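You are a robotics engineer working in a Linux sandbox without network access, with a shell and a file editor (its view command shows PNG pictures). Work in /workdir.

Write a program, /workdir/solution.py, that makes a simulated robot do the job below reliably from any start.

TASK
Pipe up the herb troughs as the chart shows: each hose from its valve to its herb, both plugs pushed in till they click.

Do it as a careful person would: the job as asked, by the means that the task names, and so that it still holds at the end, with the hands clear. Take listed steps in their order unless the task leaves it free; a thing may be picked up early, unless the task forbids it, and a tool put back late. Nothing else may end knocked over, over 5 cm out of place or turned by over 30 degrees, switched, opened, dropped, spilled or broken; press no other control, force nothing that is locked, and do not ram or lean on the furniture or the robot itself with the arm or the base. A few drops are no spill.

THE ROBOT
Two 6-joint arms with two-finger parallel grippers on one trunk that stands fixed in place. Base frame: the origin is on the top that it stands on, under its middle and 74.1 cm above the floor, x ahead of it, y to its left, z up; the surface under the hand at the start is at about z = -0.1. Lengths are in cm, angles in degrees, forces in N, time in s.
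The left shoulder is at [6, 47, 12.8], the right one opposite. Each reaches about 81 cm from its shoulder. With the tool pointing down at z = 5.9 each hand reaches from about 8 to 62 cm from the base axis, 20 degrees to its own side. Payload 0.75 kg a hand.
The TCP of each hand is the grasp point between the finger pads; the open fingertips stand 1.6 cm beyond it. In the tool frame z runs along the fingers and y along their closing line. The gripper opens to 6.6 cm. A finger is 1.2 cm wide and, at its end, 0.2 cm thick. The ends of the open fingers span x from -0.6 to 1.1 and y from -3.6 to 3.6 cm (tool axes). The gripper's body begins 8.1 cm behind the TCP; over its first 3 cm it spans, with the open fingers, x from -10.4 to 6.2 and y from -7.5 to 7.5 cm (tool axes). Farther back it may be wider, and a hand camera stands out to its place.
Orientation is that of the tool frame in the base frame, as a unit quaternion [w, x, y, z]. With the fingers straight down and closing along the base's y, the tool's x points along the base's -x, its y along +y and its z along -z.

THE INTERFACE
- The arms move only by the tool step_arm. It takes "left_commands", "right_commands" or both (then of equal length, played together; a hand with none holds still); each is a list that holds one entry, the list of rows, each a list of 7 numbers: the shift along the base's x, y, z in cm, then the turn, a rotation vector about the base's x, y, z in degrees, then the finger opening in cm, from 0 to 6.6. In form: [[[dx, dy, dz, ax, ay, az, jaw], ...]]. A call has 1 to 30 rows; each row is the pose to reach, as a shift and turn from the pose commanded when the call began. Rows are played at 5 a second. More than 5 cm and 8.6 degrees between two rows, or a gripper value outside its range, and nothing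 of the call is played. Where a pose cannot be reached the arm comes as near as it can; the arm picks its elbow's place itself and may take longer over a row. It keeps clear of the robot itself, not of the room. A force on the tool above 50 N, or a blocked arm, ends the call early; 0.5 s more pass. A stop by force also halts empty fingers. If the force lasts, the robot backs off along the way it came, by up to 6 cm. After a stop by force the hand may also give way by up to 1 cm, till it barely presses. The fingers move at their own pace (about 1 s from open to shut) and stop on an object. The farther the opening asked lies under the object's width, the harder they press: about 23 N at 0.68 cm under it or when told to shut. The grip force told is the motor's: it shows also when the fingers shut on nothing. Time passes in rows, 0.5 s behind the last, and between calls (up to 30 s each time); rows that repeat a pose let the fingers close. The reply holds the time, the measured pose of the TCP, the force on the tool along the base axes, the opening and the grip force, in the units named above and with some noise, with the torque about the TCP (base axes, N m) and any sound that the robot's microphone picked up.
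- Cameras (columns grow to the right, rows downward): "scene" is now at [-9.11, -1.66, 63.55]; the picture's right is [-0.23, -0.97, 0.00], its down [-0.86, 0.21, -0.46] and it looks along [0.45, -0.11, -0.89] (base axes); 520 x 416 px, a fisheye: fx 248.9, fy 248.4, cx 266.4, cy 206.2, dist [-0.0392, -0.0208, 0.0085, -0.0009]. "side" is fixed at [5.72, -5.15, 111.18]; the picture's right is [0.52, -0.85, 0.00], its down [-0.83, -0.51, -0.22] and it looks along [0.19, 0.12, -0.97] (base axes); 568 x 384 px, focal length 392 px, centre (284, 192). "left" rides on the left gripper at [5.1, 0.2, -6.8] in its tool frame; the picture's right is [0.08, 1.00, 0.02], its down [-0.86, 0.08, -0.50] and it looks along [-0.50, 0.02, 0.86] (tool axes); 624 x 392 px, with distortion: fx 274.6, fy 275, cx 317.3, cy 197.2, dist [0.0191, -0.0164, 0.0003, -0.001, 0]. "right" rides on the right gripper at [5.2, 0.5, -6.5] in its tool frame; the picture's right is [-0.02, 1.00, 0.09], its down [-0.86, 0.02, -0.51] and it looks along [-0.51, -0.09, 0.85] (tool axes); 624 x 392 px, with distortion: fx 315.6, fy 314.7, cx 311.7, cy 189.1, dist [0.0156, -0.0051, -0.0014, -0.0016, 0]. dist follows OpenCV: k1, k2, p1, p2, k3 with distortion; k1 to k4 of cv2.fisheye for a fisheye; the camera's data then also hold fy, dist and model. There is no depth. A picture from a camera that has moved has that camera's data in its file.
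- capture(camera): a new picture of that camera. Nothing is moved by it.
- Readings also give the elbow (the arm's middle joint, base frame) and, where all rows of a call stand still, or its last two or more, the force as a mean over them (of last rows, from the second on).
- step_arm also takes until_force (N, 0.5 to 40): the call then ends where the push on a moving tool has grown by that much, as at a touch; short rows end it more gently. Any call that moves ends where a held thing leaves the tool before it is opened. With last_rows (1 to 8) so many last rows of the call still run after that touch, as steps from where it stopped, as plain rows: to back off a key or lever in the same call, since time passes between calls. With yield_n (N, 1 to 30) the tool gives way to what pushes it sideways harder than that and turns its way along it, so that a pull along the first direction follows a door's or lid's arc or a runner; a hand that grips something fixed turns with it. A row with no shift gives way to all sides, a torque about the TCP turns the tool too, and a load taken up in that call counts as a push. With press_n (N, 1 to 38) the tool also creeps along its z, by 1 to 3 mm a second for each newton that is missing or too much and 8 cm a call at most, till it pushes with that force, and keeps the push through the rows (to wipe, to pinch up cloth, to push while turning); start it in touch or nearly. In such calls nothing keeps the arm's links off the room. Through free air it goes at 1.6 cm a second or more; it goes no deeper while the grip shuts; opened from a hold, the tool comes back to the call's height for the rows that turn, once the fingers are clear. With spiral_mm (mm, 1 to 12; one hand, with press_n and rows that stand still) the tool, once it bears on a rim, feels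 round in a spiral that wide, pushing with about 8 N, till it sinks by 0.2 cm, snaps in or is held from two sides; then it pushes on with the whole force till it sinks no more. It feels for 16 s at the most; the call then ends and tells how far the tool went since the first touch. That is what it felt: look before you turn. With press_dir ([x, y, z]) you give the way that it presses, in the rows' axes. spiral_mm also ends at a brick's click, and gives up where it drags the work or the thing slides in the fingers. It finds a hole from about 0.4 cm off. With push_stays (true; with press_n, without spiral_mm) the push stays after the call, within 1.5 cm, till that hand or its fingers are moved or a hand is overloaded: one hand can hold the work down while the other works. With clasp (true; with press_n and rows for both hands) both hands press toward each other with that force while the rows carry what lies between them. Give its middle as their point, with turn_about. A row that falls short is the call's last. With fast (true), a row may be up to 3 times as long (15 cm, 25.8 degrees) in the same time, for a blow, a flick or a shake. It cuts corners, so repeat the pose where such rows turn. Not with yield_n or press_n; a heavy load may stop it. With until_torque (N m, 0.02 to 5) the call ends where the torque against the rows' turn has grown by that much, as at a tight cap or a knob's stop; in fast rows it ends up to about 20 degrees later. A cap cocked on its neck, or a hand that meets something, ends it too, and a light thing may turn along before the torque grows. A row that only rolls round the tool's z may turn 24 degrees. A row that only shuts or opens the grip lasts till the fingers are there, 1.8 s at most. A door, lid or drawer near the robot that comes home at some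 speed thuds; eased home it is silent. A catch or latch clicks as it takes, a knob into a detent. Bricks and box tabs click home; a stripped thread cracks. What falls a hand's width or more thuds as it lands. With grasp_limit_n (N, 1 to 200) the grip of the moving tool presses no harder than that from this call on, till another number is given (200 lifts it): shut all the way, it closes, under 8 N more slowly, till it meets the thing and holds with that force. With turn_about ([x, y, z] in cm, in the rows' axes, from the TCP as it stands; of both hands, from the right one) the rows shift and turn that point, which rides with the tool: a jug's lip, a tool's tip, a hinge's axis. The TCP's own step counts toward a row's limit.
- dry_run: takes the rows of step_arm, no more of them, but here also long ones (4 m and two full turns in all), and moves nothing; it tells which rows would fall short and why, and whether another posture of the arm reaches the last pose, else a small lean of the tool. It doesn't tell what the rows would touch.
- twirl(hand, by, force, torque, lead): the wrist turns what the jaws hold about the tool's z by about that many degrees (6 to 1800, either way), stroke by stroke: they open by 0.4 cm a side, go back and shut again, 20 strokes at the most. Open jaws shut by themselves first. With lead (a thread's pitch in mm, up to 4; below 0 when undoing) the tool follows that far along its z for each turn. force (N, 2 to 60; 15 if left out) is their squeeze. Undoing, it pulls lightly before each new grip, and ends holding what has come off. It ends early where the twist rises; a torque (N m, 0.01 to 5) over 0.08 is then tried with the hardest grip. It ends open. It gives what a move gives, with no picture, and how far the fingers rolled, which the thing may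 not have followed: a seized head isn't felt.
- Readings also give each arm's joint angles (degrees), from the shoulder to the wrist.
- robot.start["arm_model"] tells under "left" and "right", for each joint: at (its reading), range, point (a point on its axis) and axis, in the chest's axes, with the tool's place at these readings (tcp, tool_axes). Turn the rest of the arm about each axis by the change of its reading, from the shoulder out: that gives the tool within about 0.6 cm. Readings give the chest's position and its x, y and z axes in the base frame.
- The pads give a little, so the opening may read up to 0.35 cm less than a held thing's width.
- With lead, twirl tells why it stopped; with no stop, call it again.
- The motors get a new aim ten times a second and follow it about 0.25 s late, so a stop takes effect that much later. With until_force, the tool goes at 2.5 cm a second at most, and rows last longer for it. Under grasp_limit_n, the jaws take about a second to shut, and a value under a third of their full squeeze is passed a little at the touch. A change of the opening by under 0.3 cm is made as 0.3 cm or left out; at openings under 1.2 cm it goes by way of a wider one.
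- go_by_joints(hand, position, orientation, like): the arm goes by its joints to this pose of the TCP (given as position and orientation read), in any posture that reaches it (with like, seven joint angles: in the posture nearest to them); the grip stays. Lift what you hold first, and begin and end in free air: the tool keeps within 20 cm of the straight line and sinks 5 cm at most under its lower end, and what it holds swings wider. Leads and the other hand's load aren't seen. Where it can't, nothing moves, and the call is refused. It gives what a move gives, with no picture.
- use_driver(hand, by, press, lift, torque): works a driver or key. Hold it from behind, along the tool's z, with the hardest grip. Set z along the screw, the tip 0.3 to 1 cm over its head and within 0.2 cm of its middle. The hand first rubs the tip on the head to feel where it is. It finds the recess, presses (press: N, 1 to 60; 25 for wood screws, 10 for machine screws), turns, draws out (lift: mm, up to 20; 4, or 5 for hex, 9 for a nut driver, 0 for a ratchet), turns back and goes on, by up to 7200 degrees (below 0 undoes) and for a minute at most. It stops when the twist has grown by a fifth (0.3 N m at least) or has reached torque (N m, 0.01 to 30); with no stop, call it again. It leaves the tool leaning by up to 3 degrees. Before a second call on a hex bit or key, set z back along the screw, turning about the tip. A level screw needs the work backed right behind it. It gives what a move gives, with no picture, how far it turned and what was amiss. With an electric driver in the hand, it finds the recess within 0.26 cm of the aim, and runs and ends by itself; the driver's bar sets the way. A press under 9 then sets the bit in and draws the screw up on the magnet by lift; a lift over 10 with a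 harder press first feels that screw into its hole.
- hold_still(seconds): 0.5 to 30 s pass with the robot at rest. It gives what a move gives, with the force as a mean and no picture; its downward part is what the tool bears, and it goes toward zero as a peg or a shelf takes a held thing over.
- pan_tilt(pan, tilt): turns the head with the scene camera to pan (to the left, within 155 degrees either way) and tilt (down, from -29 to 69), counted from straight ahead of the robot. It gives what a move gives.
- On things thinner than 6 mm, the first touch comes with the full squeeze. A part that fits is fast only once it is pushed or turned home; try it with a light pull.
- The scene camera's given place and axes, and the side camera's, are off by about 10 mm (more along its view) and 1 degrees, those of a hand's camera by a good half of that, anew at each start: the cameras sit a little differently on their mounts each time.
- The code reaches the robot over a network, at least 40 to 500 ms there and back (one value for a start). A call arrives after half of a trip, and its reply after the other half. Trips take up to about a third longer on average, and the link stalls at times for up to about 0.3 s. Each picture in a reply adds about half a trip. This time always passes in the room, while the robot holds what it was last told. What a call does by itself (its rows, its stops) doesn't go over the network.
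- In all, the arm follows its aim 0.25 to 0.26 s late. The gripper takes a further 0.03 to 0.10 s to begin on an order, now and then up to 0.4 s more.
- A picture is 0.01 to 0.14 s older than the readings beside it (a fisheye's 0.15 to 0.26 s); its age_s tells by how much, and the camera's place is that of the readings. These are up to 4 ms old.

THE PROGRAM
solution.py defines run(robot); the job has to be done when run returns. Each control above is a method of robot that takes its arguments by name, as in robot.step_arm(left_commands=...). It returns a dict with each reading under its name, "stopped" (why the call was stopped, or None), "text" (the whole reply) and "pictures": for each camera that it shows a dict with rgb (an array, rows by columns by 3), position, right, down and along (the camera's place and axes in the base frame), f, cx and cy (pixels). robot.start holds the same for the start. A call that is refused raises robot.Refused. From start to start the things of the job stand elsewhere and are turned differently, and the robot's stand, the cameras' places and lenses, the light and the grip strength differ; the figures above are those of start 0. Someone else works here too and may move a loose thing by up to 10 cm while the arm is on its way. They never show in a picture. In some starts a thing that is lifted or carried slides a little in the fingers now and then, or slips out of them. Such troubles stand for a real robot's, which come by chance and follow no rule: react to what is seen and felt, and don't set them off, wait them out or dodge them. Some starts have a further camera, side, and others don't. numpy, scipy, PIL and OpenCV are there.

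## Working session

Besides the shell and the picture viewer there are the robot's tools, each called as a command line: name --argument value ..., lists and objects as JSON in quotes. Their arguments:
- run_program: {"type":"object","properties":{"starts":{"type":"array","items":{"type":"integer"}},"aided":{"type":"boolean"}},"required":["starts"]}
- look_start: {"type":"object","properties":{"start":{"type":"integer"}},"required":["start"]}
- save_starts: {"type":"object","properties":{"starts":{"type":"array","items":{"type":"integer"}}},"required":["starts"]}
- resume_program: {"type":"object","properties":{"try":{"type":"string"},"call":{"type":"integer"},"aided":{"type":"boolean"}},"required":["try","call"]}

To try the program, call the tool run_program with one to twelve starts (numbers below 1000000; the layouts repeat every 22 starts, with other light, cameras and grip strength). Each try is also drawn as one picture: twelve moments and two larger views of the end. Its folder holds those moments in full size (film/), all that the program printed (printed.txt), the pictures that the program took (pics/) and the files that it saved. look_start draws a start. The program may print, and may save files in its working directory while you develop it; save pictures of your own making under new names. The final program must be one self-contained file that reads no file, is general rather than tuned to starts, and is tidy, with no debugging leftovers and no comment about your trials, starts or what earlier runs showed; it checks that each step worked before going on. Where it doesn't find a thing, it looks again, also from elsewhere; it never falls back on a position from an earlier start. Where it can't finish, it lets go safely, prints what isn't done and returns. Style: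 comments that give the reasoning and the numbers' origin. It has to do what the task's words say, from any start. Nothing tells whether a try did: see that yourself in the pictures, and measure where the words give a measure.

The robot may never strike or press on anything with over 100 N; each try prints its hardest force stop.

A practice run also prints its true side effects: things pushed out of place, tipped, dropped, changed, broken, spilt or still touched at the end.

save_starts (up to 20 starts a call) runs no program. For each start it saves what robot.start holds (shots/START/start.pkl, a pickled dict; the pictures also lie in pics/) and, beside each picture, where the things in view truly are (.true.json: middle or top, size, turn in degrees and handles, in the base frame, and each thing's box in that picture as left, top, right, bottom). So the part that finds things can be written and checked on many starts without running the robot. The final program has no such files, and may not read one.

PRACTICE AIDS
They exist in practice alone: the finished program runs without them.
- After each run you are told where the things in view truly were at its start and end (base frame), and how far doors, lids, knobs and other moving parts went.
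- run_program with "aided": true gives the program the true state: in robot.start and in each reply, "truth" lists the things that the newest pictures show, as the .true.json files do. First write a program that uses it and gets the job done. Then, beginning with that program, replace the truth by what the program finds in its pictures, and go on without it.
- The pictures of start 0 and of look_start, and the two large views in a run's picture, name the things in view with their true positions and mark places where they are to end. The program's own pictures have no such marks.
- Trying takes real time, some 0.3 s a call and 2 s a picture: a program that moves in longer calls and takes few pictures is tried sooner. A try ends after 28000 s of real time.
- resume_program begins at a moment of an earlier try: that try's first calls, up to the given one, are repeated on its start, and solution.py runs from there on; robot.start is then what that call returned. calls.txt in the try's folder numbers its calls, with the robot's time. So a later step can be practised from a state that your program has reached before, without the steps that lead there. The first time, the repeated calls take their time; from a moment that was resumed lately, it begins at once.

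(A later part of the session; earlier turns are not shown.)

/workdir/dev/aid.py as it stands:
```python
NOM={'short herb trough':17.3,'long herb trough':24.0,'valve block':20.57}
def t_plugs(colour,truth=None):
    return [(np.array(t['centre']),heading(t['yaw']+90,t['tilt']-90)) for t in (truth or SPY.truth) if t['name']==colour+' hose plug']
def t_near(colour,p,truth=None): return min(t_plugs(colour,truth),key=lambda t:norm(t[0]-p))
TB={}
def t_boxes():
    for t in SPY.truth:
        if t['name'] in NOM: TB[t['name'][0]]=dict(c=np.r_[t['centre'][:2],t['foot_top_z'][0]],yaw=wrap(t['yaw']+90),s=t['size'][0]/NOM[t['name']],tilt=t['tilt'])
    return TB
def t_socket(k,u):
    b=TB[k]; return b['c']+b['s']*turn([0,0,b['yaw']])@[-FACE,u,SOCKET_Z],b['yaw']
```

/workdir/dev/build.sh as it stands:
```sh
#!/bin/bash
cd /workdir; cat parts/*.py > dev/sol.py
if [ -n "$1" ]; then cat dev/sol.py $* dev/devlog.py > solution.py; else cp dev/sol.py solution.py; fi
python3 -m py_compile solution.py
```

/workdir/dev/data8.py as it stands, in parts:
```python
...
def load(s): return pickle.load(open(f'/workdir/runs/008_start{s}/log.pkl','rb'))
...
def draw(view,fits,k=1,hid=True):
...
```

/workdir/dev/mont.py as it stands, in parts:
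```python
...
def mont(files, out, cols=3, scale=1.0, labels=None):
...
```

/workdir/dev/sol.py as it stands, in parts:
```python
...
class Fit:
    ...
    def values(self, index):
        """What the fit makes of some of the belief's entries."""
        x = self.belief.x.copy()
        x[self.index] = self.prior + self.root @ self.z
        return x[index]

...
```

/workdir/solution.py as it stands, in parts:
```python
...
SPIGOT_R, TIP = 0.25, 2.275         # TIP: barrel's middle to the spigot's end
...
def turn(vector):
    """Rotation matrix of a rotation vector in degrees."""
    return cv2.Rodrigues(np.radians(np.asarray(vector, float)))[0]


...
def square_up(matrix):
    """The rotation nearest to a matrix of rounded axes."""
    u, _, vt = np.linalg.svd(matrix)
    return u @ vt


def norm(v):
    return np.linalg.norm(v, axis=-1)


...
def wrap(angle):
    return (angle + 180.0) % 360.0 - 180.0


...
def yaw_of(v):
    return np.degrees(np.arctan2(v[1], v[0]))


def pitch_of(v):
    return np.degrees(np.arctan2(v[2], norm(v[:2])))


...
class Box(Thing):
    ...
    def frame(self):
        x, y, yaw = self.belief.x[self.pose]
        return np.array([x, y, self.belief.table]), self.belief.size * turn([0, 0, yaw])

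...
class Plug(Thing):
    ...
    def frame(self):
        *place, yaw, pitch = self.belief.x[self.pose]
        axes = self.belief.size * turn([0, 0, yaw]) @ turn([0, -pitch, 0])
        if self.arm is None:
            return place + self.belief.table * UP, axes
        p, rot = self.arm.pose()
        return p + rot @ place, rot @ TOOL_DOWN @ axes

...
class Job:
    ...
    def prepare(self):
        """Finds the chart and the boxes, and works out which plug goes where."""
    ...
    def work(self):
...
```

```bash
cd /workdir && cat parts/50_plan.py; cat dev/devlog.py dev/aid.py
```

```text
# ---------------------------------------------------------------------------
# Choosing postures and ways that keep clear of the room
# ---------------------------------------------------------------------------
# Balls (x, y, z, radius; tool frame) that cover the nearly shut hand: fingers
# and their rail, then motor, camera, the bracket opposite it, and the wrist.
HAND = np.array([[x, y * side, z, r] for side in (1, -1) for x, y, z, r in
                 [(0.1, 0.9, 1.1, 0.65), (0, 1.3, -1, 1.3), (0, 2, -3.5, 2.2), (0, 2.5, -6, 2.7), (0, 5.3, -9, 2.9)]]
                + [[0, 0, -11, 3.5], [5.3, 0, -7.6, 1.7], [-6.5, 0, -11.5, 2.7], [-9.5, 0, -12, 3.0],
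                   [0, 0, -15, 3.5], [0, 0, -19, 4.3]])
# The way back from a plug (tool frame): along it the camera keeps the plug in
# sight above the fingertips, and at its end they are above the fitted hoses.
AWAY = np.array([-1.9, 0.0, -8.8])
CARRY = 3.0     # a carried plug's height above the sockets


def ramp(value, low, high):
    return np.clip((value - low) / (high - low), 0, 1)


def backed(pose, share=1.0):
    return pose[0] + share * pose[1] @ AWAY, pose[1]


def grip_pose(place, yaw, tilt, roll=0.0):
    """The hand's pose for a level plug. The fingertips reach down to half a
    millimetre above its underside, and the pads cross it a little ahead of its
    middle, which leaves the spigot less leverage to tip it in the grip."""
    sin, cos = np.sin(np.radians(tilt)), np.cos(np.radians(tilt))
    height = FINGER_END * cos + max(0.6 * sin, -0.4 * sin) - BODY_R + 0.05
    offset = turn([0, 0, yaw]) @ turn([roll, 0, 0]) @ [0.25 - height * sin / cos, 0, height]
    return place + offset, attitude(yaw, tilt, roll)


class Planner:
    """Rates postures, and finds ways between them."""

    def __init__(self, boxes, chart):
        self.boxes, self.chart = boxes, chart

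    def obstacles(self):
        """Origins, axes, lower and upper corners of the blocks to keep out of."""
        origin, axes = self.chart.frame()
        level = origin, turn([0, 0, yaw_of(axes[:, 0])])
        # The chart stands in the middle of a niche 122 cm wide, on two feet.
        blocks = [((origin, axes), cuboid([-0.3, 30], 22 * SIGNS, [-0.7, 31])),
                  (level, cuboid([14, 40], [-70, 70], [-20, 90])),
                  ((np.zeros(3), np.eye(3)), cuboid([-12, 5], [-5, 5], [-5, 75]))]      # the robot's post
        for side in (1, -1):
            blocks += [(level, cuboid([-90, 40], [60 * side, 90 * side], [-20, 90])),
                       (level, cuboid([-1.5, 14], [16 * side, 18.5 * side], [-20, -11]))]
        blocks += [((box.frame()[0], turn([0, 0, box.yaw])), part * box.belief.size)
                   for box in self.boxes for part in box.bulk]
        return [np.array(column) for column in zip(*[(*frame, c.min(axis=0), c.max(axis=0)) for frame, c in blocks])]

    def gaps(self, points):
        origins, axes, low, high = self.obstacles()
        local = np.einsum("nbi,bij->nbj", points[:, None] - origins, axes)
        return norm(local - np.clip(local, low, high)).min(axis=1)

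    def strain(self, arm, track):
        """0 for easy postures, a few units for awkward ones, inf for impossible ones."""
        if track is None or (abs(track - arm.chain.range.mean(axis=1)) > np.ptp(arm.chain.range, axis=1) / 2 - 6).any():
            return np.inf
        centres, stretch = [], 0.0
        for q in track:
            tcp, tool, joints, _ = arm.chain.links(q)
            centres += [tcp + HAND[:, :3] @ tool.T, np.linspace(joints[4], joints[2], 6)]
            stretch = max(stretch, norm(joints[4] - joints[1]))
        radii = np.r_[HAND[:, 3], np.full(5, 3.5), 6.0]     # forearm and elbow
        room = self.gaps(np.vstack(centres)).reshape(len(track), -1).min(axis=0) / radii
        if room.min() < 1 or stretch > 59.7:                # the wrist gets 60.6 cm from the shoulder
            return np.inf
        straight_wrist = ramp(abs(track[:, 4]).min(), 22, 4)    # there its rolling joints must spin
        return (2 * ramp(room[radii > 2].min(), 1.5, 1) + 2 * ramp(stretch, 56, 60) + 4 * straight_wrist ** 2
                + ramp(abs(track[:, 3]).max(), 100, 170))

    def rate(self, arm, poses):
        """The strain of a short run of poses, in the posture with the wrist bent down."""
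        shoulder, (p, rot) = arm.chain.points[0], poses[0]
        swing = wrap(yaw_of(p - 20 * rot[:, 2] - shoulder) - yaw_of(arm.chain.tcp - shoulder))
        q = arm.chain.at + [swing * arm.chain.axes[0, 2], 0, 0, 0, 0, 0]
        lead_in = arm.chain.follow(q, between([arm.chain.pose(q), poses[0]], 15, 25))
        if lead_in is None:
            return np.inf
        return self.strain(arm, arm.chain.follow(wrap(lead_in[-1]), poses))

    def route(self, arm, goal):
        """Poses to pass on the way to the goal: none if the straight line is
        free, else the shortest detour. Height counts double, since lifting a
        plug drags its hose about. None if there is no way."""
        (p0, r0), (p1, r1) = arm.pose(), goal
        halfway = turn(turn_of(r1 @ r0.T) / 2) @ r0
        middles = (p0 + p1) / 2 + cuboid([6, 0, -6, -12, -20], [-16, -8, 0, 8, 16], [0, 6, 13])
        detour = norm(middles - p0) + norm(middles - p1) + middles[:, 2]
        middles = middles[np.argsort(detour)]
        high = [np.r_[p[:2], max(p[2], 22.0)] for p in (p0, p1)]
        options = [[], *([(middle, halfway)] for middle in middles), [(high[0], r0), (high[1], r1)],
                   [(high[0], r0), ((high[0] + high[1]) / 2, attitude(0, 0)), (high[1], r1)]]
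        for via in options:
            track = arm.chain.follow(arm.q, between([(p0, r0), *via, goal], 3.0, 6.0))
            # The first step is excused: the hand may start close to something.
            if track is not None and abs(np.diff([arm.q, *track], axis=0)).max() < 35:
                if self.strain(arm, track[len(track) > 1:]) < np.inf:
                    return via
        return None

    def go(self, arm, goal):
        via = self.route(arm, goal)
        if via is None:
            raise Setback(f"the {arm.name} arm finds no free way")
        arm.move(*goal, via=via)



# ---- dev logging
import pickle as _pk, time as _tm, traceback as _tb
np.set_printoptions(suppress=True,linewidth=200,precision=2)
LOG=[]
class Spy:
    def __init__(s,r):
        s.r=r; s.start=r.start; s.Refused=r.Refused; s.truth=r.start.get('truth',[]); s.n=0; s.t=0
    def __getattr__(s,k):
        def f(**kw):
            s.n+=1
            o=getattr(s.r,k)(**kw); s.truth=o.get('truth',s.truth); s.t=o.get('time',s.t)
            LOG.append(dict(n=s.n,call=k,kw=kw,o={a:b for a,b in o.items() if a!='text'})); return o
        return f
def run(robot):
    global SPY
    SPY=Spy(robot)
    try: test(SPY)
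    except Exception: print(_tb.format_exc())
    _pk.dump(dict(start=dict(robot.start),log=LOG),open('log.pkl','wb')); print(' '*3000)
NOM={'short herb trough':17.3,'long herb trough':24.0,'valve block':20.57}
def t_plugs(colour,truth=None):
    return [(np.array(t['centre']),heading(t['yaw']+90,t['tilt']-90)) for t in (truth or SPY.truth) if t['name']==colour+' hose plug']
def t_near(colour,p,truth=None): return min(t_plugs(colour,truth),key=lambda t:norm(t[0]-p))
TB={}
def t_boxes():
    for t in SPY.truth:
        if t['name'] in NOM: TB[t['name'][0]]=dict(c=np.r_[t['centre'][:2],t['foot_top_z'][0]],yaw=wrap(t['yaw']+90),s=t['size'][0]/NOM[t['name']],tilt=t['tilt'])
    return TB
def t_socket(k,u):
    b=TB[k]; return b['c']+b['s']*turn([0,0,b['yaw']])@[-FACE,u,SOCKET_Z],b['yaw']
```

```bash
cd /workdir && cat parts/60_job.py
```

```text
# ---------------------------------------------------------------------------
# The job
# ---------------------------------------------------------------------------
class End:
    """One of the ten connections to make."""

    def __init__(self, colour, box, y):
        self.colour, self.box, self.y = colour, box, y
        self.setbacks = self.misses = 0

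    def __str__(self):
        return f"the {self.colour} plug at the {self.box.name}"

    @property
    def done(self):
        return self.y in self.box.filled

    def seat(self, depth=SEATED):
        """Where the barrel's middle is when the spigot's end is that deep in the socket."""
        return self.box.world([depth - TIP - FACE, self.y, SOCKET_Z])


class Job:
    JAW = 2.4       # 5 mm beside the barrel; wider jaws scoop up neighbouring hoses
    TWIST = 15      # degrees either way while a plug is worked in
    STANDOFF = -4.0

    def __init__(self, robot):
        self.robot, self.belief = robot, Belief()
        self.arms = [Arm(robot, name, self.belief) for name in ("left", "right")]
        self.head = self.belief.add(0, CAMERA_ERROR)
        self.troughs = [Box(self.belief, "long trough", 12.0, (7.59, 0.0, -7.59)),
                        Box(self.belief, "short trough", 8.65, (4.28, -4.28))]
        self.block = Box(self.belief, "valve block", 10.3, (7.62, 3.81, 0.0, -3.81, -7.62))
        self.boxes = [*self.troughs, self.block]
        self.chart, self.plug = Chart(self.belief), Plug(self.belief)
        self.planner = Planner(self.boxes, self.chart)
        self.ends, self.scene = [], None

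    # -- Looking round ------------------------------------------------------
    @staticmethod
    def rest_pose(arm, tilt=10):
        """High and to the side, out of the scene camera's and the other arm's way."""
        return np.array([32.0, 38.0 * arm.side, 28.0]), attitude(0, tilt)

    def park(self, arm):
        goal = self.rest_pose(arm)
        via = self.planner.route(arm, goal)
        arm.move(*goal, via=[backed(arm.pose(), 1.5)] if via is None else via)

    def find_fingers(self, arm):
        """Learns how the hand's camera sits, from the fingertips against the table."""
        for jaw in (JAW_OPEN, self.JAW):
            arm.set_jaw(jaw)
            for tilt in (-15, -25, -5):
                arm.move(*self.rest_pose(arm, tilt))
                if learn(arm.look(), Fingers(arm), met=0.8):
                    break

    def table_top(self, view):
        """The pixels in which something may stand on the table."""
        origin, axes = self.chart.frame()
        along = np.linspace(-57, 57, 9)
        outline = np.vstack([cuboid([3 - origin[0]], along, [-Chart.RAISED]), cuboid([12], along, [-6])])
        board = self.chart.world(cuboid([0], np.linspace(-22, 22, 5), [0, 31]))
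        return view.fill(origin + outline @ turn([0, 0, yaw_of(axes[:, 0])]).T) & ~view.fill(board, 1)

    def open_ground(self, view):
        """The pixels in which a loose plug may lie."""
        allowed = ~view.hidden if view.arm else self.table_top(view)
        parts = [box.world(part) for box in self.boxes for part in box.bulk]
        parts += [self.chart.world(cuboid([0, 12], [15 * side, 19.5 * side], [-13.5, 0])) for side in (1, -1)]
        parts += [end.seat() + 1.15 * Plug.BARREL @ end.box.frame()[1].T for end in self.ends if end.done]
        for corners in parts:
            if ((corners - view.p) @ view.rot[:, 2]).min() > 1:
                allowed = allowed & ~view.fill(corners, 2)
        return allowed

    def look_over(self):
        """Takes a scene picture, and finds anew any box that is not where it was."""
        view = self.scene = View(self.robot.capture(camera="scene")["pictures"]["scene"], self.belief, self.head)
        if Fit(view, self.chart).met < 0.6 and not self.chart.locate(view):
            raise Setback("the chart is not to be seen")
        allowed = self.table_top(view)
        for box in self.boxes:
            if Fit(view, box).met < 0.8 and not box.locate(view, allowed):
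                raise Setback(f"the {box.name} is not to be seen")
            allowed &= ~view.fill(box.world(np.vstack(box.bulk)), 1)

    def look_at(self, arm, point, yaw, tilt, distance):
        """A picture with the point in its upper half, where no finger is; taken
        as nearly from the given direction as the arm can manage."""
        sight = arm.camera[0] + distance * unit(np.array([-0.25, 0.0, 1.0]))
        changes = cuboid([0, -15, 15, -30, 30], [0, 10, -10, -20], [0])
        for more_yaw, more_tilt, _ in changes[np.argsort(norm(changes), kind="stable")]:
            rot = attitude(yaw + more_yaw, tilt + more_tilt)
            goal = point - rot @ sight, rot
            via = self.planner.route(arm, goal) if self.planner.rate(arm, [goal]) < 1.2 else None
            if via is not None:
                arm.move(*goal, via=via)
                return arm.look()
        return None

    def survey(self, arm, box):
        """Measures a box from several sides, which also calibrates the arm, and reads its labels."""
        found = 0
        for y, yaw, tilt, distance in [(0, 0, 35, 26), (3, 15, 42, 20), (-3, -15, 30, 20),
                                       (0, 0, 45, 30), (6, 0, 35, 22), (-6, 0, 35, 22)]:
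            view = self.look_at(arm, box.world([-FACE, y, LABEL_Z]), box.yaw + yaw, tilt, distance)
            if view and learn(view, box, met=0.7, seen=60):
                box.read_labels(view)
                found += 1
            if found >= 3 and len(box.labels) == len(box.sockets):
                return
        if not found or len(box.labels) < len(box.sockets):
            raise Setback(f"the labels on the {box.name} cannot be read")

    def prepare(self):
        """Finds the chart and the boxes, and works out which plug goes where."""
        for arm in self.arms:
            arm.move(*self.rest_pose(arm))
            arm.anchor()
            self.find_fingers(arm)
            arm.move(*self.rest_pose(arm))
        self.robot.pan_tilt(pan=0, tilt=52)     # shows the chart and the whole table
        self.robot.hold_still(seconds=0.5)      # the fisheye's pictures lag
        self.look_over()
        colours, digits, words = self.chart.read(self.scene)
        for arm in self.arms:
            for box in self.boxes:
                if box is self.block or box.frame()[0][1] * arm.side > 0:
                    self.survey(arm, box)
            self.park(arm)
        # The chart's numbers and words are matched with those on the boxes as pictures.
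        for prints, boxes in ((digits, [self.block]), (words, self.troughs)):
            sockets = [(box, y) for box in boxes for y in box.sockets]
            likeness = [[printed @ box.labels[y] for box, y in sockets] for printed in prints]
            matches = linear_sum_assignment(likeness, maximize=True)[1]
            self.ends += [End(colour, *sockets[k]) for colour, k in zip(colours, matches)]

    # -- Choosing what to do next -------------------------------------------
    def clutter(self, place, yaw):
        """How much lies where the fingers come down beside a plug, from 0 to 1."""
        spots = place + cuboid(np.linspace(-1.5, 1.5, 5), [-1.8, -1.3, 1.3, 1.8], [0]) @ turn([0, 0, yaw]).T
        return np.clip(0.8 - self.scene.sample(self.scene.rgb.min(axis=2), spots), 0, 0.4).mean() / 0.4

    def candidates(self):
        """(end, place, yaw) for the loose plugs in sight, the most promising first."""
        options, allowed = [], self.open_ground(self.scene)
        for colour in COLOURS:
            ends = sorted((e for e in self.ends if e.colour == colour and not e.done), key=lambda e: e.seat()[1])
            plugs = find_plugs(self.scene, colour, allowed, len(ends))
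            # The right plug goes to the right socket, so that the hose gets no loop.
            plugs.sort(key=lambda plug: plug[0][1])
            if len(plugs) == 1:
                ends.sort(key=lambda e: norm(e.seat() - plugs[0][0]))
            for end, (place, yaw, _) in zip(ends, plugs):
                # Short carries disturb least, and plugs near the boxes would be
                # covered by later hoses. A hose that is begun gets finished.
                cost = norm(end.seat() - place) + 40 * self.clutter(place, yaw) + 15 * len(ends) + 12 * end.setbacks
                options.append((cost, end, place, yaw))
        return [option[1:] for option in sorted(options, key=lambda option: option[0])]

    def best_roll(self, arm, end, tilt):
        """(strain, roll): rolling the hand about the plug brings the wrist nearer
        to the shoulder, or away from a neighbour."""
        def strain(roll):
            at = [(self.STANDOFF, CARRY, roll), (SEATED, 0, roll - self.TWIST), (SEATED, 0, roll + self.TWIST)]
            poses = [grip_pose(end.seat(depth) + lift * UP, end.box.yaw, tilt, r) for depth, lift, r in at]
            return self.planner.rate(arm, poses) + (roll / 25) ** 2

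        return min((strain(roll), roll) for roll in (0, -10, 10, -20, 20, -30, 30))

    def grip_strain(self, arm, place, yaw, tilt):
        pose = grip_pose(place, yaw, tilt)
        return self.planner.rate(arm, [backed(pose), backed(pose, 0.5), pose])

    def plan(self, end, place, yaw):
        """(arm, tilt) of a grip that serves both for picking the plug up and for pushing it in."""
        options = []
        # At 35 degrees the camera sights well along the plug, and the fingers still clear the table.
        for arm, tilt in itertools.product(self.arms, (35, 28, 42, 21, 14, 49)):
            strain = self.grip_strain(arm, place, yaw, tilt) + ((tilt - 35) / 14) ** 2
            if strain < np.inf:
                far = norm(end.seat() - arm.chain.points[1]) / 30
                options.append((strain + self.best_roll(arm, end, tilt)[0] + far, arm, tilt))
        best = min(options, key=lambda option: option[0], default=[np.inf])
        return best[1:] if best[0] < 10 else None

    # -- Handling a plug ----------------------------------------------------
    def grip_is_sound(self):
        """The pads reach under the plug's axis, and stop short of its front."""
        (place, axes), (p, rot) = self.plug.frame(), self.plug.arm.pose()
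        toe, heel = (p + np.array([[-0.4, 0, FINGER_END], [0.6, 0, FINGER_END]]) @ rot.T - place) @ axes
        return (toe[2] + heel[2]) / 2 < -0.03 and toe[0] < 1.4 and heel[0] > -1.1

    def check_grip(self, arm, view, slip=1.0):
        """Measures how the plug sits in the fingers; it may have slid."""
        if arm.opening < 1.0:
            raise Setback("the plug is not in the fingers")
        self.belief.loosen(self.plug.pose, slip * np.array([0.08, 0.01, 0.08, 0.3, 3]))
        if not learn(view, self.plug, met=0.65):
            self.belief.loosen(self.plug.pose, [0.3, 0.05, 0.3, 2, 12])
            if not learn(view, self.plug, met=0.5):
                raise Setback("the plug is not to be seen in the fingers")
        self.plug.hide(view)

    def pick(self, arm, colour, place, yaw, tilt):
        """Takes the plug that was sighted at place, and lifts it."""
        def grip():
            at, axes = self.plug.frame()
            at[2] = max(at[2], self.belief.table + BODY_R - 0.35)   # the table is known to about 3 mm
            return grip_pose(at, yaw_of(axes[:, 0]), tilt)

        arm.jaw = self.JAW
        self.planner.go(arm, backed(grip_pose(place, yaw, tilt)))
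        view = arm.look()
        near = view.fill(place + cuboid([-5, 5], [-5, 5], [0])) & self.open_ground(view)
        for at, way, _ in sorted(find_plugs(view, colour, near), key=lambda plug: norm(plug[0] - place)):
            self.plug.expect(colour, at, way)
            if learn(view, self.plug, met=0.55):
                break
        else:
            raise Setback("the plug is not where it was seen")
        at, axes = self.plug.frame()
        if self.grip_strain(arm, at, yaw_of(axes[:, 0]), tilt) == np.inf:
            raise Setback("the plug cannot be taken as it lies")
        for share in (0.55, 0.28):
            arm.move(*backed(grip(), share), pace=0.5)
            if not learn(arm.look(), self.plug, met=0.5):
                raise Setback("the plug has moved")
        arm.settle(*backed(grip(), 0.22), tries=3)
        for _ in range(2):
            arm.move(*grip(), pace=0.25, push=np.zeros(3))
            learn(arm.look(), self.plug, met=0.5)
            if abs(arm.pose()[0][2] - grip()[0][2]) < 0.1:
                break
        arm.set_jaw(0)
        self.plug.take(arm)
        if not 1.0 < arm.opening < 1.6:
            raise Setback("the fingers did not shut on the plug alone")
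        p, rot = arm.pose()
        arm.move(p + 2.5 * UP, rot, pace=0.5)
        self.check_grip(arm, arm.look())
        if not self.grip_is_sound():
            raise Setback("the plug sits badly in the fingers")
        arm.move(p + (SOCKET_Z + CARRY - BODY_R) * UP, rot)

    def plug_pose(self, place, yaw, roll=0.0):
        """The hand's pose that brings the held plug there, level."""
        (at, axes), (p, rot) = self.plug.frame(), self.plug.arm.pose()
        change = turn([0, 0, yaw]) @ turn([roll, 0, 0]) @ square_up(axes).T
        return place + change @ (p - at), change @ rot

    def sight_socket(self, arm, end, slip=0.4, shove=0.02):
        """Measures plug and box in one picture. Returns the spigot's end from the
        socket's mouth (in, left, up), or None if the box was not made out."""
        view = arm.look()
        self.check_grip(arm, view, slip)
        self.belief.loosen(end.box.pose, shove * np.array([1, 1, 5]))
        if not learn(view, end.box, met=0.5):
            return None
        return (self.plug.world([TIP, 0, 0]) - end.seat(TIP)) @ turn([0, 0, end.box.yaw])

    def line_up(self, arm, end, roll):
        """Brings the spigot to the socket's mouth. The plug hides the socket for the
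        last 1.5 cm; there the rest of the box's face guides it."""
        # After a miss, aim a little off: the height is the least certain.
        aside = turn([0, 0, end.box.yaw]) @ [(0, 0, 0), (0, 0, 0.17), (0, 0, -0.17), (0, 0.17, 0), (0, -0.17, 0)][end.misses % 5]
        for depth in (-3.5, -2.3, -1.3, -0.7):
            arm.move(*self.plug_pose(end.seat(depth) + aside, end.box.yaw, roll), pace=0.4)
            if self.sight_socket(arm, end) is None and depth < -2:
                if self.sight_socket(arm, end, shove=0.5) is None:
                    raise Setback("the socket is not where it was")
        if not self.grip_is_sound():
            raise Setback("the plug has slid in the fingers")
        arm.settle(*self.plug_pose(end.seat(-0.5) + aside, end.box.yaw, roll), within=0.08, tries=3)
        return self.plug_pose(end.seat(0) + aside, end.box.yaw, roll), end.seat(TIP) + aside

    def work_in(self, arm, end, roll):
        """Twists the plug to and fro under a light push until it clicks. A straight
        push would take about 15 N, and the boxes slide away at 5 to 14 N."""
        (p, rot), mouth = self.line_up(arm, end, roll)
        axis, entered = heading(end.box.yaw), False
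        arm.heard.clear()
        for step, depth in enumerate(np.arange(-0.15, 2.2, 0.15)):
            twists = [turn(axis * way * (self.TWIST if depth > 0.35 else 6)) for way in (1, -1)]
            via = [(mouth + depth * axis + twist @ (p - mouth), twist @ rot) for twist in twists]
            # Bearing down on the spigot, once it is in, holds the light box on the table.
            push = np.clip(10 * depth, 0, 4) * axis - 4 * entered * UP
            arm.move(p + depth * axis, rot, via=via, push=push)
            if any("snap" in sound or "click" in sound for sound in arm.heard):
                return True
            if step > 2:
                tip = self.sight_socket(arm, end, slip=1.0, shove=0.1)
                if tip is not None and (norm(tip[1:]) > 0.55 or depth > 1.1 and tip[0] < 0.15):
                    break
                entered = entered or depth > 0.85 or tip is not None and tip[0] > 0.3
        at, axes = arm.pose()
        arm.move(at - 3 * axis, axes, pace=0.3, push=np.zeros(3))
        end.misses += 1
        return False

    def let_go(self, arm):
        arm.move(*arm.pose(), push=np.zeros(3))     # ease off first, or the hand would jump
        arm.set_jaw(self.JAW + 0.2)
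        self.plug.arm = None
        arm.move(*backed(arm.pose(), 0.8), via=[backed(arm.pose(), 0.15)], pace=0.6, push=np.zeros(3))

    def connect(self, arm, end):
        """Carries the held plug to its socket and pushes it home."""
        strain, roll = self.best_roll(arm, end, -self.belief.x[self.plug.pose[4]])
        if strain == np.inf:
            raise Setback("the socket cannot be reached with this grip")
        self.planner.go(arm, self.plug_pose(end.seat(self.STANDOFF) + CARRY * UP, end.box.yaw, roll))
        self.sight_socket(arm, end, slip=1.5, shove=0.1)
        for _ in range(3):
            if self.work_in(arm, end, roll):
                end.box.filled.add(end.y)
                self.let_go(arm)
                return
        raise Setback("the plug did not click")

    def lay_down(self, arm, end):
        """Puts the held plug on a free spot from which it can be taken well for its socket."""
        here = self.plug.frame()[0]
        if arm.opening > 0.8 and here[2] > self.belief.table + 3.8:
            spots = here * [1, 1, 0] + cuboid(range(-21, 22, 3), range(-21, 22, 3), [self.belief.table + BODY_R + 0.2])
            yaw = end.box.yaw / 2
            cost = 0.5 * norm(spots - end.seat(-12)) + 0.3 * norm(spots - here) + 40 * ramp(self.planner.gaps(spots), 8, 2)
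            cost += [40 * (self.clutter(spot, yaw) + self.clutter(spot, yaw + 90)) for spot in spots]
            for spot in spots[np.argsort(cost)[:60]]:
                p, rot = self.plug_pose(spot, yaw)
                above = p + (SOCKET_Z + CARRY - BODY_R) * UP, rot
                via = self.planner.route(arm, above) if self.planner.rate(arm, [above, (p, rot)]) < 3 else None
                if via is not None:
                    arm.move(*above, via=via)
                    break
        if arm.opening > 0.8:
            p, rot = arm.pose()
            arm.move(np.r_[p[:2], self.belief.table + 2.0], rot, pace=0.5, push=np.zeros(3))
        self.let_go(arm)

    def work(self):
        for _ in range(40):
            self.look_over()
            options = self.candidates()
            if all(end.done for end in self.ends) or not options:
                return
            for end, place, yaw in options:
                plan = self.plan(end, place, yaw)
                if plan:
                    break
            else:
                return
            arm, tilt = plan
            try:
                self.pick(arm, end.colour, place, yaw, tilt)
                self.connect(arm, end)
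            except Setback as setback:
                print(f"{end}: {setback}")
                end.setbacks += 1
                if self.plug.arm:
                    self.lay_down(arm, end)
                else:
                    arm.move(*backed(arm.pose(), 0.5))
            self.park(arm)
```

```bash
cd /workdir && cat dev/data8.py dev/mont.py dev/o_plan.py; ls runs | tail -8; ls runs/019_*/ | head -30
```

```text
import sys,pickle; sys.path.insert(0,'/workdir/dev')
from sol import *; from mont import mont
np.set_printoptions(suppress=True,linewidth=200,precision=2)
S8=[0,2,4,6,9,11,13,17]
def load(s): return pickle.load(open(f'/workdir/runs/008_start{s}/log.pkl','rb'))
def bgr(rgb): return np.ascontiguousarray(np.clip(rgb,0,255).astype(np.uint8)[...,::-1])
class Fake:
    def __init__(s,start): s.start=start; s.o=None
    def capture(s,camera): return s.o
def mkboxes(B): return [Box(B,'short herb trough',8.65,[4.28,-4.28]),Box(B,'valve block',10.28,[7.62,3.81,0,-3.81,-7.62]),Box(B,'long herb trough',12.0,[7.59,0,-7.59])]
def draw(view,fits,k=1,hid=True):
    im=bgr(view.rgb*150)
    if hid: im[view.hidden,0]//=2; im[view.hidden,0]+=60
    im=cv2.resize(im,None,fx=k,fy=k,interpolation=cv2.INTER_CUBIC)
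    for f in fits:
        if not hasattr(f,'dev'): continue
        for e,u,g,t,v,s in zip(*f.dev):
            if abs(u).max()<3000: cv2.circle(im,tuple((((u+.5)*k-.5)*16).round().astype(int).tolist()),16,(128,128,128) if not v else (0,255,0) if abs(g)<1.5*s and t>.3 else (255,0,255),-1,cv2.LINE_AA,4)
    return im
import sys, cv2, numpy as np
def mont(files, out, cols=3, scale=1.0, labels=None):
    ims=[cv2.imread(f) if isinstance(f,str) else f for f in files]
    h=max(i.shape[0] for i in ims); w=max(i.shape[1] for i in ims)
    H=int(h*scale); W=int(w*scale)
    rows=(len(ims)+cols-1)//cols
    M=np.zeros((rows*H,cols*W,3),np.uint8)
    for k,i in enumerate(ims):
        if i.ndim==2: i=cv2.cvtColor(i,cv2.COLOR_GRAY2BGR)
        if scale!=1: i=cv2.resize(i,(int(i.shape[1]*scale),int(i.shape[0]*scale)),interpolation=cv2.INTER_CUBIC if scale>1 else cv2.INTER_AREA)
        i=i.copy()
        lab=labels[k] if labels else (files[k].replace('/pics/','/')[-32:] if isinstance(files[k],str) else str(k))
        cv2.putText(i,lab,(3,12),0,0.42,(0,0,0),3);cv2.putText(i,lab,(3,12),0,0.42,(0,255,255),1)
        r,c=divmod(k,cols); M[r*H:r*H+i.shape[0],c*W:c*W+i.shape[1]]=i
    cv2.imwrite(out,M)
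if __name__=='__main__':
    mont(sys.argv[4:],sys.argv[1],int(sys.argv[2]),float(sys.argv[3]))
import sys,time; sys.path.insert(0,'dev')
from data8 import *
for s in S8:
    D=load(s); tr=D['log'][-1]; rb=Fake(pickle.load(open(f'shots/{s}/start.pkl','rb'))); J=Job(rb); t0=time.time()
    rb.o=[e for e in D['log'][:-1] if e['kind']=='cap' and e['tag']=='top'][0]['o']; J.look_over()
    print(s,*[J.belief.x[b.pose]-np.r_[t['centre'][:2],wrap(t['yaw']+90)] for b in J.boxes for k,t in tr['T'].items() if k[0]==b.name[0]],f'{time.time()-t0:.1f}')
    l,sh,v=J.boxes
    J.ends=[End(c,v,y) for c,y in zip(COLOURS,v.sockets)]+[End(c,*e) for c,e in zip(COLOURS,[(sh,-4.28),(l,7.59),(sh,4.28),(l,0.),(l,-7.59)])]
    o='  '
    for e,p,y in J.candidates():
        pl=J.plan(e,p,y); o+=f' {e.colour[0]}{e.box.name[0]}:'+(f'{pl[0].name[0]}{pl[1]}/{J.grip_strain(pl[0],p,y,pl[1]):.1f}/%.1f/%d'%J.best_roll(pl[0],e,pl[1]) if pl else 'NONE')
    print(o,f'{time.time()-t0:.1f}')
015_start46
015_start68
016_start24
017_start24
018_start24
018_start46
019_start24
019_start90
runs/019_start24/:
calls.txt
film
film.png
log.pkl
pics
printed.txt
solution.py

runs/019_start90/:
calls.txt
film
film.png
log.pkl
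pics
printed.txt
solution.py
```

```bash
cd /workdir && df -h . | tail -1; du -sh runs; ls runs/019_start24/pics | head -8; ls runs/019_start24/pics | wc -l; du -sh runs/019_start24/*; head -12 runs/019_start24/calls.txt | cut -c1-150; python3 -c "
import pickle
D=pickle.load(open('runs/019_start24/log.pkl','rb'))
for e in D['log'][:40]:
    if e['call']=='capture':
        print(e['n'],e['kw'],e['o'].keys()); p=list(e['o']['pictures'].values())[0]; print({k:v for k,v in p.items() if k!='rgb'}); print(e['o']['truth'][0]); break
print([ (k,v) for k,v in D['log'][0]['o'].items() if k not in('truth','pictures')])
"
```

```text
/dev/vda        252G  3.3G   78G   4% /
1.6G	runs
000_left.json
000_left.png
000_right.json
000_right.png
000_scene.json
000_scene.png
000_side.json
000_side.png
60
4.0K	runs/019_start24/calls.txt
2.4M	runs/019_start24/film
1.1M	runs/019_start24/film.png
21M	runs/019_start24/log.pkl
8.0M	runs/019_start24/pics
4.0K	runs/019_start24/printed.txt
24K	runs/019_start24/solution.py
1 3.0 s step_arm
2 3.9 s go_by_joints
3 6.6 s step_arm
4 7.4 s go_by_joints
5 8.9 s pan_tilt
6 9.1 s capture
7 13.0 s step_arm
8 14.5 s step_arm
9 14.6 s capture
10 16.3 s step_arm
11 17.8 s step_arm
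12 19.6 s step_arm
6 {'camera': 'scene'} dict_keys(['stopped', 'taken', 'truth', 'pictures'])
{'position': array([-7.54,  0.  , 64.97]), 'right': array([ 5.e-04, -1.e+00,  0.e+00]), 'down': array([-7.87e-01, -4.00e-04, -6.17e-01]), 'along': array([ 6.17e-01,  3.00e-04, -7.87e-01]), 'f': 268.7, 'cx': 267.1, 'cy': 208.8, 'fy': 268.2, 'dist': array([-0.08  , -0.0251,  0.0121,  0.    ]), 'model': 'fisheye', 'age_s': 0.229}
{'name': 'drip hose with red plugs', 'centre': [15.0, 21.9, -0.2], 'corners': [[25.0, 16.2, 0.2], [24.3, 28.0, 0.0], [8.0, 24.9, -0.4], [10.2, 17.4, -0.3]], 'top_z': 0.2}
[('stopped', None), ('time', 3.0), ('left_position', [31.84, 38.17, 28.96]), ('left_orientation', [0.092, -0.001, 0.996, -0.009]), ('left_contact_force', [7.0, -3.7, 6.7]), ('left_mean force', [7.31, -3.78, 6.89]), ('left_moment', [0.15, 0.3, 0.08]), ('left_opening', 6.59), ('left_gripper_force', 0.0), ('left_joint angles', [20.8, -22.0, 0.0, 100.9, -2.7, 90.8, 20.6]), ('left_elbow', [0.7, 49.0, 42.9]), ('right_position', [31.81, -15.43, 24.37]), ('right_orientation', [-0.004, -0.001, 1.0, -0.003]), ('right_contact_force', [-2.6, -3.3, -3.8]), ('right_mean force', [-2.49, -2.35, -3.06]), ('right_moment', [0.21, -0.25, 0.01]), ('right_opening', 6.59), ('right_gripper_force', 0.0), ('right_joint angles', [50.7, 10.2, 0.0, 73.9, 0.1, 96.5, 50.5]), ('right_elbow', [13.1, -38.39, 41.29]), ("left joints allow a turn about the tool's z of", [190.0, -150.0]), ('chest position', [-0.0, 0.01, 12.81]), ('chest axes', [[1.0, 0.0, 0.0], [0.0, 1.0, 0.0], [0.0, 0.0, 1.0]]), ('head pan, tilt', [-32.2, 68.8])]
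```

```bash
cd /workdir && ls runs/019_start24/pics | sed -n 8,16p && cat > dev/devlog.py <<'EOF'


# ---- dev logging
import pickle as _pk, time as _tm, traceback as _tb
np.set_printoptions(suppress=True,linewidth=200,precision=2)
LOG=[]; DBG=[]
def dbg(*a): DBG.append(f'{SPY.n:4d} {SPY.t:5.0f} '+' '.join(f'{x:.2f}' if isinstance(x,(float,np.floating)) else str(x) for x in a))
class Spy:
    def __init__(s,r):
        s.r=r; s.start=r.start; s.Refused=r.Refused; s.truth=r.start.get('truth',[]); s.n=0; s.t=0; s.pic=0
    def __getattr__(s,k):
        def f(**kw):
            s.n+=1
            try: o=getattr(s.r,k)(**kw)
            except s.Refused as e:
                LOG.append(dict(n=s.n,call=k,kw=kw,refused=str(e))); dbg('REFUSED',k,e); raise
            s.truth=o.get('truth',s.truth); s.t=o.get('time',s.t)
            keep={a:b for a,b in o.items() if a not in('text','pictures')}
            if k=='capture':
                s.pic+=1; keep['pic']=s.pic; keep['pictures']={c:{a:b for a,b in p.items() if a!='rgb'} for c,p in o['pictures'].items()}
            if o.get('stopped'): dbg('STOPPED',o['stopped'])
            if o.get('heard'): dbg('   heard',o['heard'])
            LOG.append(dict(n=s.n,call=k,kw=kw,o=keep)); return o
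        return f
_print=print
def print(*a): dbg('PRINT',*a)
_run=globals().get('run')
def run(robot):
    global SPY
    SPY=Spy(robot); t0=_tm.process_time()
    try: test(SPY)
    except Exception: dbg(_tb.format_exc()); _print('EXC')
    dbg('END cpu',_tm.process_time()-t0,'pics',SPY.pic)
    if not getattr(robot,'replay',0)==1:
        _pk.dump(dict(start=dict(robot.start),log=LOG),open('log.pkl','wb')); open('dbg.txt','w').write('\n'.join(DBG)+'\n'); _print(' '*3000)
EOF
cat > dev/t_job.py <<'EOF'


# ---- dev hooks
OV=None
def hook(cls,name,before=None,after=None):
    f=getattr(cls,name)
    def g(*a,**k):
        if before: before(*a,**k)
        r=f(*a,**k)
        if after:
            try: after(r,*a,**k)
            except Exception as e: dbg('hookerr',name,repr(e))
        return r
    setattr(cls,name,g)
def perr(P):
    if not t_plugs(P.colour): return ''
    at,ax=P.frame(); tp,td=t_near(P.colour,at); ax=square_up(ax)
    return f'err {(at-tp)@ax} yaw {wrap(yaw_of(ax[:,0])-yaw_of(td)):.0f} pitch {pitch_of(ax[:,0]):.0f}/{pitch_of(td):.0f}'
def berr(b):
    t_boxes(); k=b.name[0]
    if k not in TB: return ''
    return f'err {np.r_[b.frame()[0]-TB[k]["c"],b.yaw-TB[k]["yaw"]]} size {b.belief.size:.3f}/{TB[k]["s"]:.3f}'
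def a_accept(r,fit,*a,**k):
    th=fit.thing; name=getattr(th,'name',type(th).__name__)
    extra=perr(th) if isinstance(th,Plug) else berr(th) if isinstance(th,Box) else ''
    if isinstance(th,Plug) and th.arm: extra=f'held {th.belief.x[th.pose]} '+extra
    dbg('      fit',f'p{SPY.pic}',name,'ok' if r else 'NO',f'{fit.met:.2f}/{fit.seen:.0f} z{norm(fit.z):.1f}',extra)
    if OV: OV(fit)
hook(Fit,'accept',after=a_accept)
hook(Job,'pick',before=lambda j,arm,c,p,y,t,*a,**k:dbg('PICK',arm.name,c,p,y,t),after=lambda r,j,arm,*a,**k:dbg('  picked',arm.opening,j.belief.x[j.plug.pose]))
hook(Job,'connect',before=lambda j,arm,e:dbg(' CONNECT',e,e.y))
hook(Job,'work_in',before=lambda j,arm,e,roll,*a,**k:dbg('  work_in roll',roll),after=lambda r,*a,**k:dbg('  work_in ->',r))
hook(Job,'lay_down',before=lambda *a,**k:dbg(' LAY DOWN'))
hook(Job,'survey',before=lambda j,arm,b:dbg('SURVEY',arm.name,b.name))
hook(Job,'prepare',after=lambda r,j:dbg('ENDS',[(e.colour[0],e.box.name[0],e.y) for e in j.ends]))
hook(Job,'candidates',after=lambda r,j:dbg('CANDS',' '.join(f'{o[0].colour[0]}{o[0].box.name[0]}({o[1][0]:.0f},{o[1][1]:.0f},{o[2]:.0f})' for o in r)))
def a_sight(r,j,arm,end,*a,**k):
    s=''; t_boxes(); key=end.box.name[0]
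    if key in TB and t_plugs(j.plug.colour):
        tp,td=t_near(j.plug.colour,j.plug.frame()[0]); so,yaw=t_socket(key,end.y)
        fresh=any(t['name'][0]==key and t['name'] in NOM for t in SPY.truth)
        s=f'true {(tp+td*TIP*TB[key]["s"]-so)@turn([0,0,yaw])} yaw {wrap(yaw_of(td)-yaw):.0f} pitch {pitch_of(td):.0f}'+('' if fresh else ' (stale)')
    dbg('    sight',r,s)
hook(Job,'sight_socket',after=a_sight)
def test(robot):
    if _run: return _run(robot)
    j=Job(robot); j.prepare(); j.work(); dbg('LEFT',[str(e) for e in j.ends if not e.done])
EOF
cat > dev/b.sh <<'EOF'
#!/bin/bash
/workdir/dev/build.sh dev/aid.py dev/t_job.py
EOF
chmod +x dev/b.sh
cat > dev/replay.py <<'EOF'
"""replay.py RUN [new] pics... : replays a run (own solution.py, or the current with 'new'), draws fits of the pics into view/a.png"""
import sys,pickle,glob,importlib.util,cv2,numpy as np
sys.path.insert(0,'/workdir/dev')
from data8 import draw; from mont import mont
def rundir(r): return glob.glob(f'/workdir/runs/{r}')[0] if 'start' in r else sorted(glob.glob(f'/workdir/runs/*_start{r}'))[-1]
class Done(BaseException): pass
class Replay:
    replay=1
    class Refused(Exception): pass
    def __init__(s,d,last=1e9):
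        D=pickle.load(open(d+'/log.pkl','rb')); s.start=D['start']; s.log=D['log']; s.k=0; s.d=d; s.last=last
    def __getattr__(s,k):
        def f(**kw):
            if s.k>=len(s.log): raise Done()
            e=s.log[s.k]; s.k+=1
            if e['call']!=k: print('diverged at',s.k,k,e['call']); raise Done()
            if 'refused' in e: raise s.Refused(e['refused'])
            o=e['o']
            if k=='capture':
                if o['pic']>s.last: raise Done()
                for c,p in o['pictures'].items(): p['rgb']=cv2.imread(f"{s.d}/pics/{o['pic']:03d}_{c}.png")[...,::-1].copy()
            return o
        return f
def module(path):
    sp=importlib.util.spec_from_file_location('m',path); m=importlib.util.module_from_spec(sp); sp.loader.exec_module(m); return m
if __name__=='__main__':
    d=rundir(sys.argv[1]); new='new' in sys.argv; pics=[int(a) for a in sys.argv[2:] if a.isdigit()]
    m=module('/workdir/solution.py' if new else d+'/solution.py'); got={}
    def ov(fit):
        if m.SPY.pic in pics: got.setdefault(m.SPY.pic,[]).append(fit)
    m.OV=ov
    try: m.run(Replay(d,max(pics) if pics else 1e9))
    except Done: pass
    open('/workdir/view/dbg.txt','w').write('\n'.join(m.DBG)+'\n')
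    if got: mont([draw(f[0].view,f) for f in got.values()],'/workdir/view/a.png',min(2,len(got)) if len(got)<5 else 3,1.0,[str(k) for k in got])
EOF
dev/b.sh
```

```text
000_side.png
007_scene.json
007_scene.png
011_left.json
011_left.png
017_left.json
017_left.png
021_left.json
021_left.png
```

run_program --starts '[24]' --aided true

```text
start 24: the program ran to its end; ended at 238 s after 161 calls; force stops 0; side effects: none; picture: runs/020_start24/film.png
truly, at the start (base frame, cm): drip hose with red plugs middle [15.0, 21.9, -0.2]; red hose plug middle [26.4, 28.2, 0.0], turned -84.0 degrees; red hose plug middle [27.1, 15.8, 0.1], turned -100.0 degrees; drip hose with blue plugs middle [26.5, 14.4, -0.3]; blue hose plug middle [36.8, 18.5, 0.0], turned -91.0 degrees; blue hose plug middle [39.1, 14.4, 0.0], turned -69.0 degrees; drip hose with yellow plugs middle [23.2, 3.3, -0.3]; yellow hose plug middle [35.9, 5.2, 0.0], turned -107.0 degrees; yellow hose plug middle [33.4, -4.7, 0.0], turned -105.0 degrees; drip hose with white plugs middle [27.8, -24.6, -0.2]; white hose plug middle [33.0, -11.9, 0.0], turned -48.0 degrees; white hose plug middle [42.9, -26.9, 0.0], turned -71.0 degrees; drip hose with orange plugs middle [25.5, -38.7, -0.3]; orange hose plug middle [32.2, -25.9, 0.0], turned -54.0 degrees; orange hose plug middle [39.4, -41.0, 0.0], turned -71.0 degrees; long herb trough middle [51.7, -29.0, 6.0], turned -101.0 degrees
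truly, at the end (base frame, cm): drip hose with red plugs middle [16.4, 22.4, -0.3]; red hose plug middle [26.3, 30.0, 0.0], turned -76.0 degrees; red hose plug middle [29.7, 19.3, 0.1], turned -89.0 degrees; drip hose with blue plugs middle [31.9, 23.8, 0.6]; blue hose plug middle [32.3, 35.8, 0.0], turned -34.0 degrees; blue hose plug middle [47.1, 27.1, 3.9], turned -81.0 degrees; drip hose with yellow plugs middle [33.0, -11.4, 0.8]; yellow hose plug middle [37.5, 4.7, 0.0], turned -38.0 degrees; yellow hose plug middle [47.3, -20.2, 3.9], turned -101.0 degrees; drip hose with white plugs middle [27.8, -24.6, -0.2]; white hose plug middle [33.0, -11.9, 0.0], turned -48.0 degrees; white hose plug middle [42.9, -26.9, 0.0], turned -71.0 degrees; drip hose with orange plugs middle [25.5, -38.7, -0.3]; orange hose plug middle [32.2, -25.9, 0.0], turned -54.0 degrees; orange hose plug middle [39.4, -41.0, 0.0], turned -71.0 degrees; valve block middle [53.9, 0.4, 4.1], turned -90.0 degrees
```

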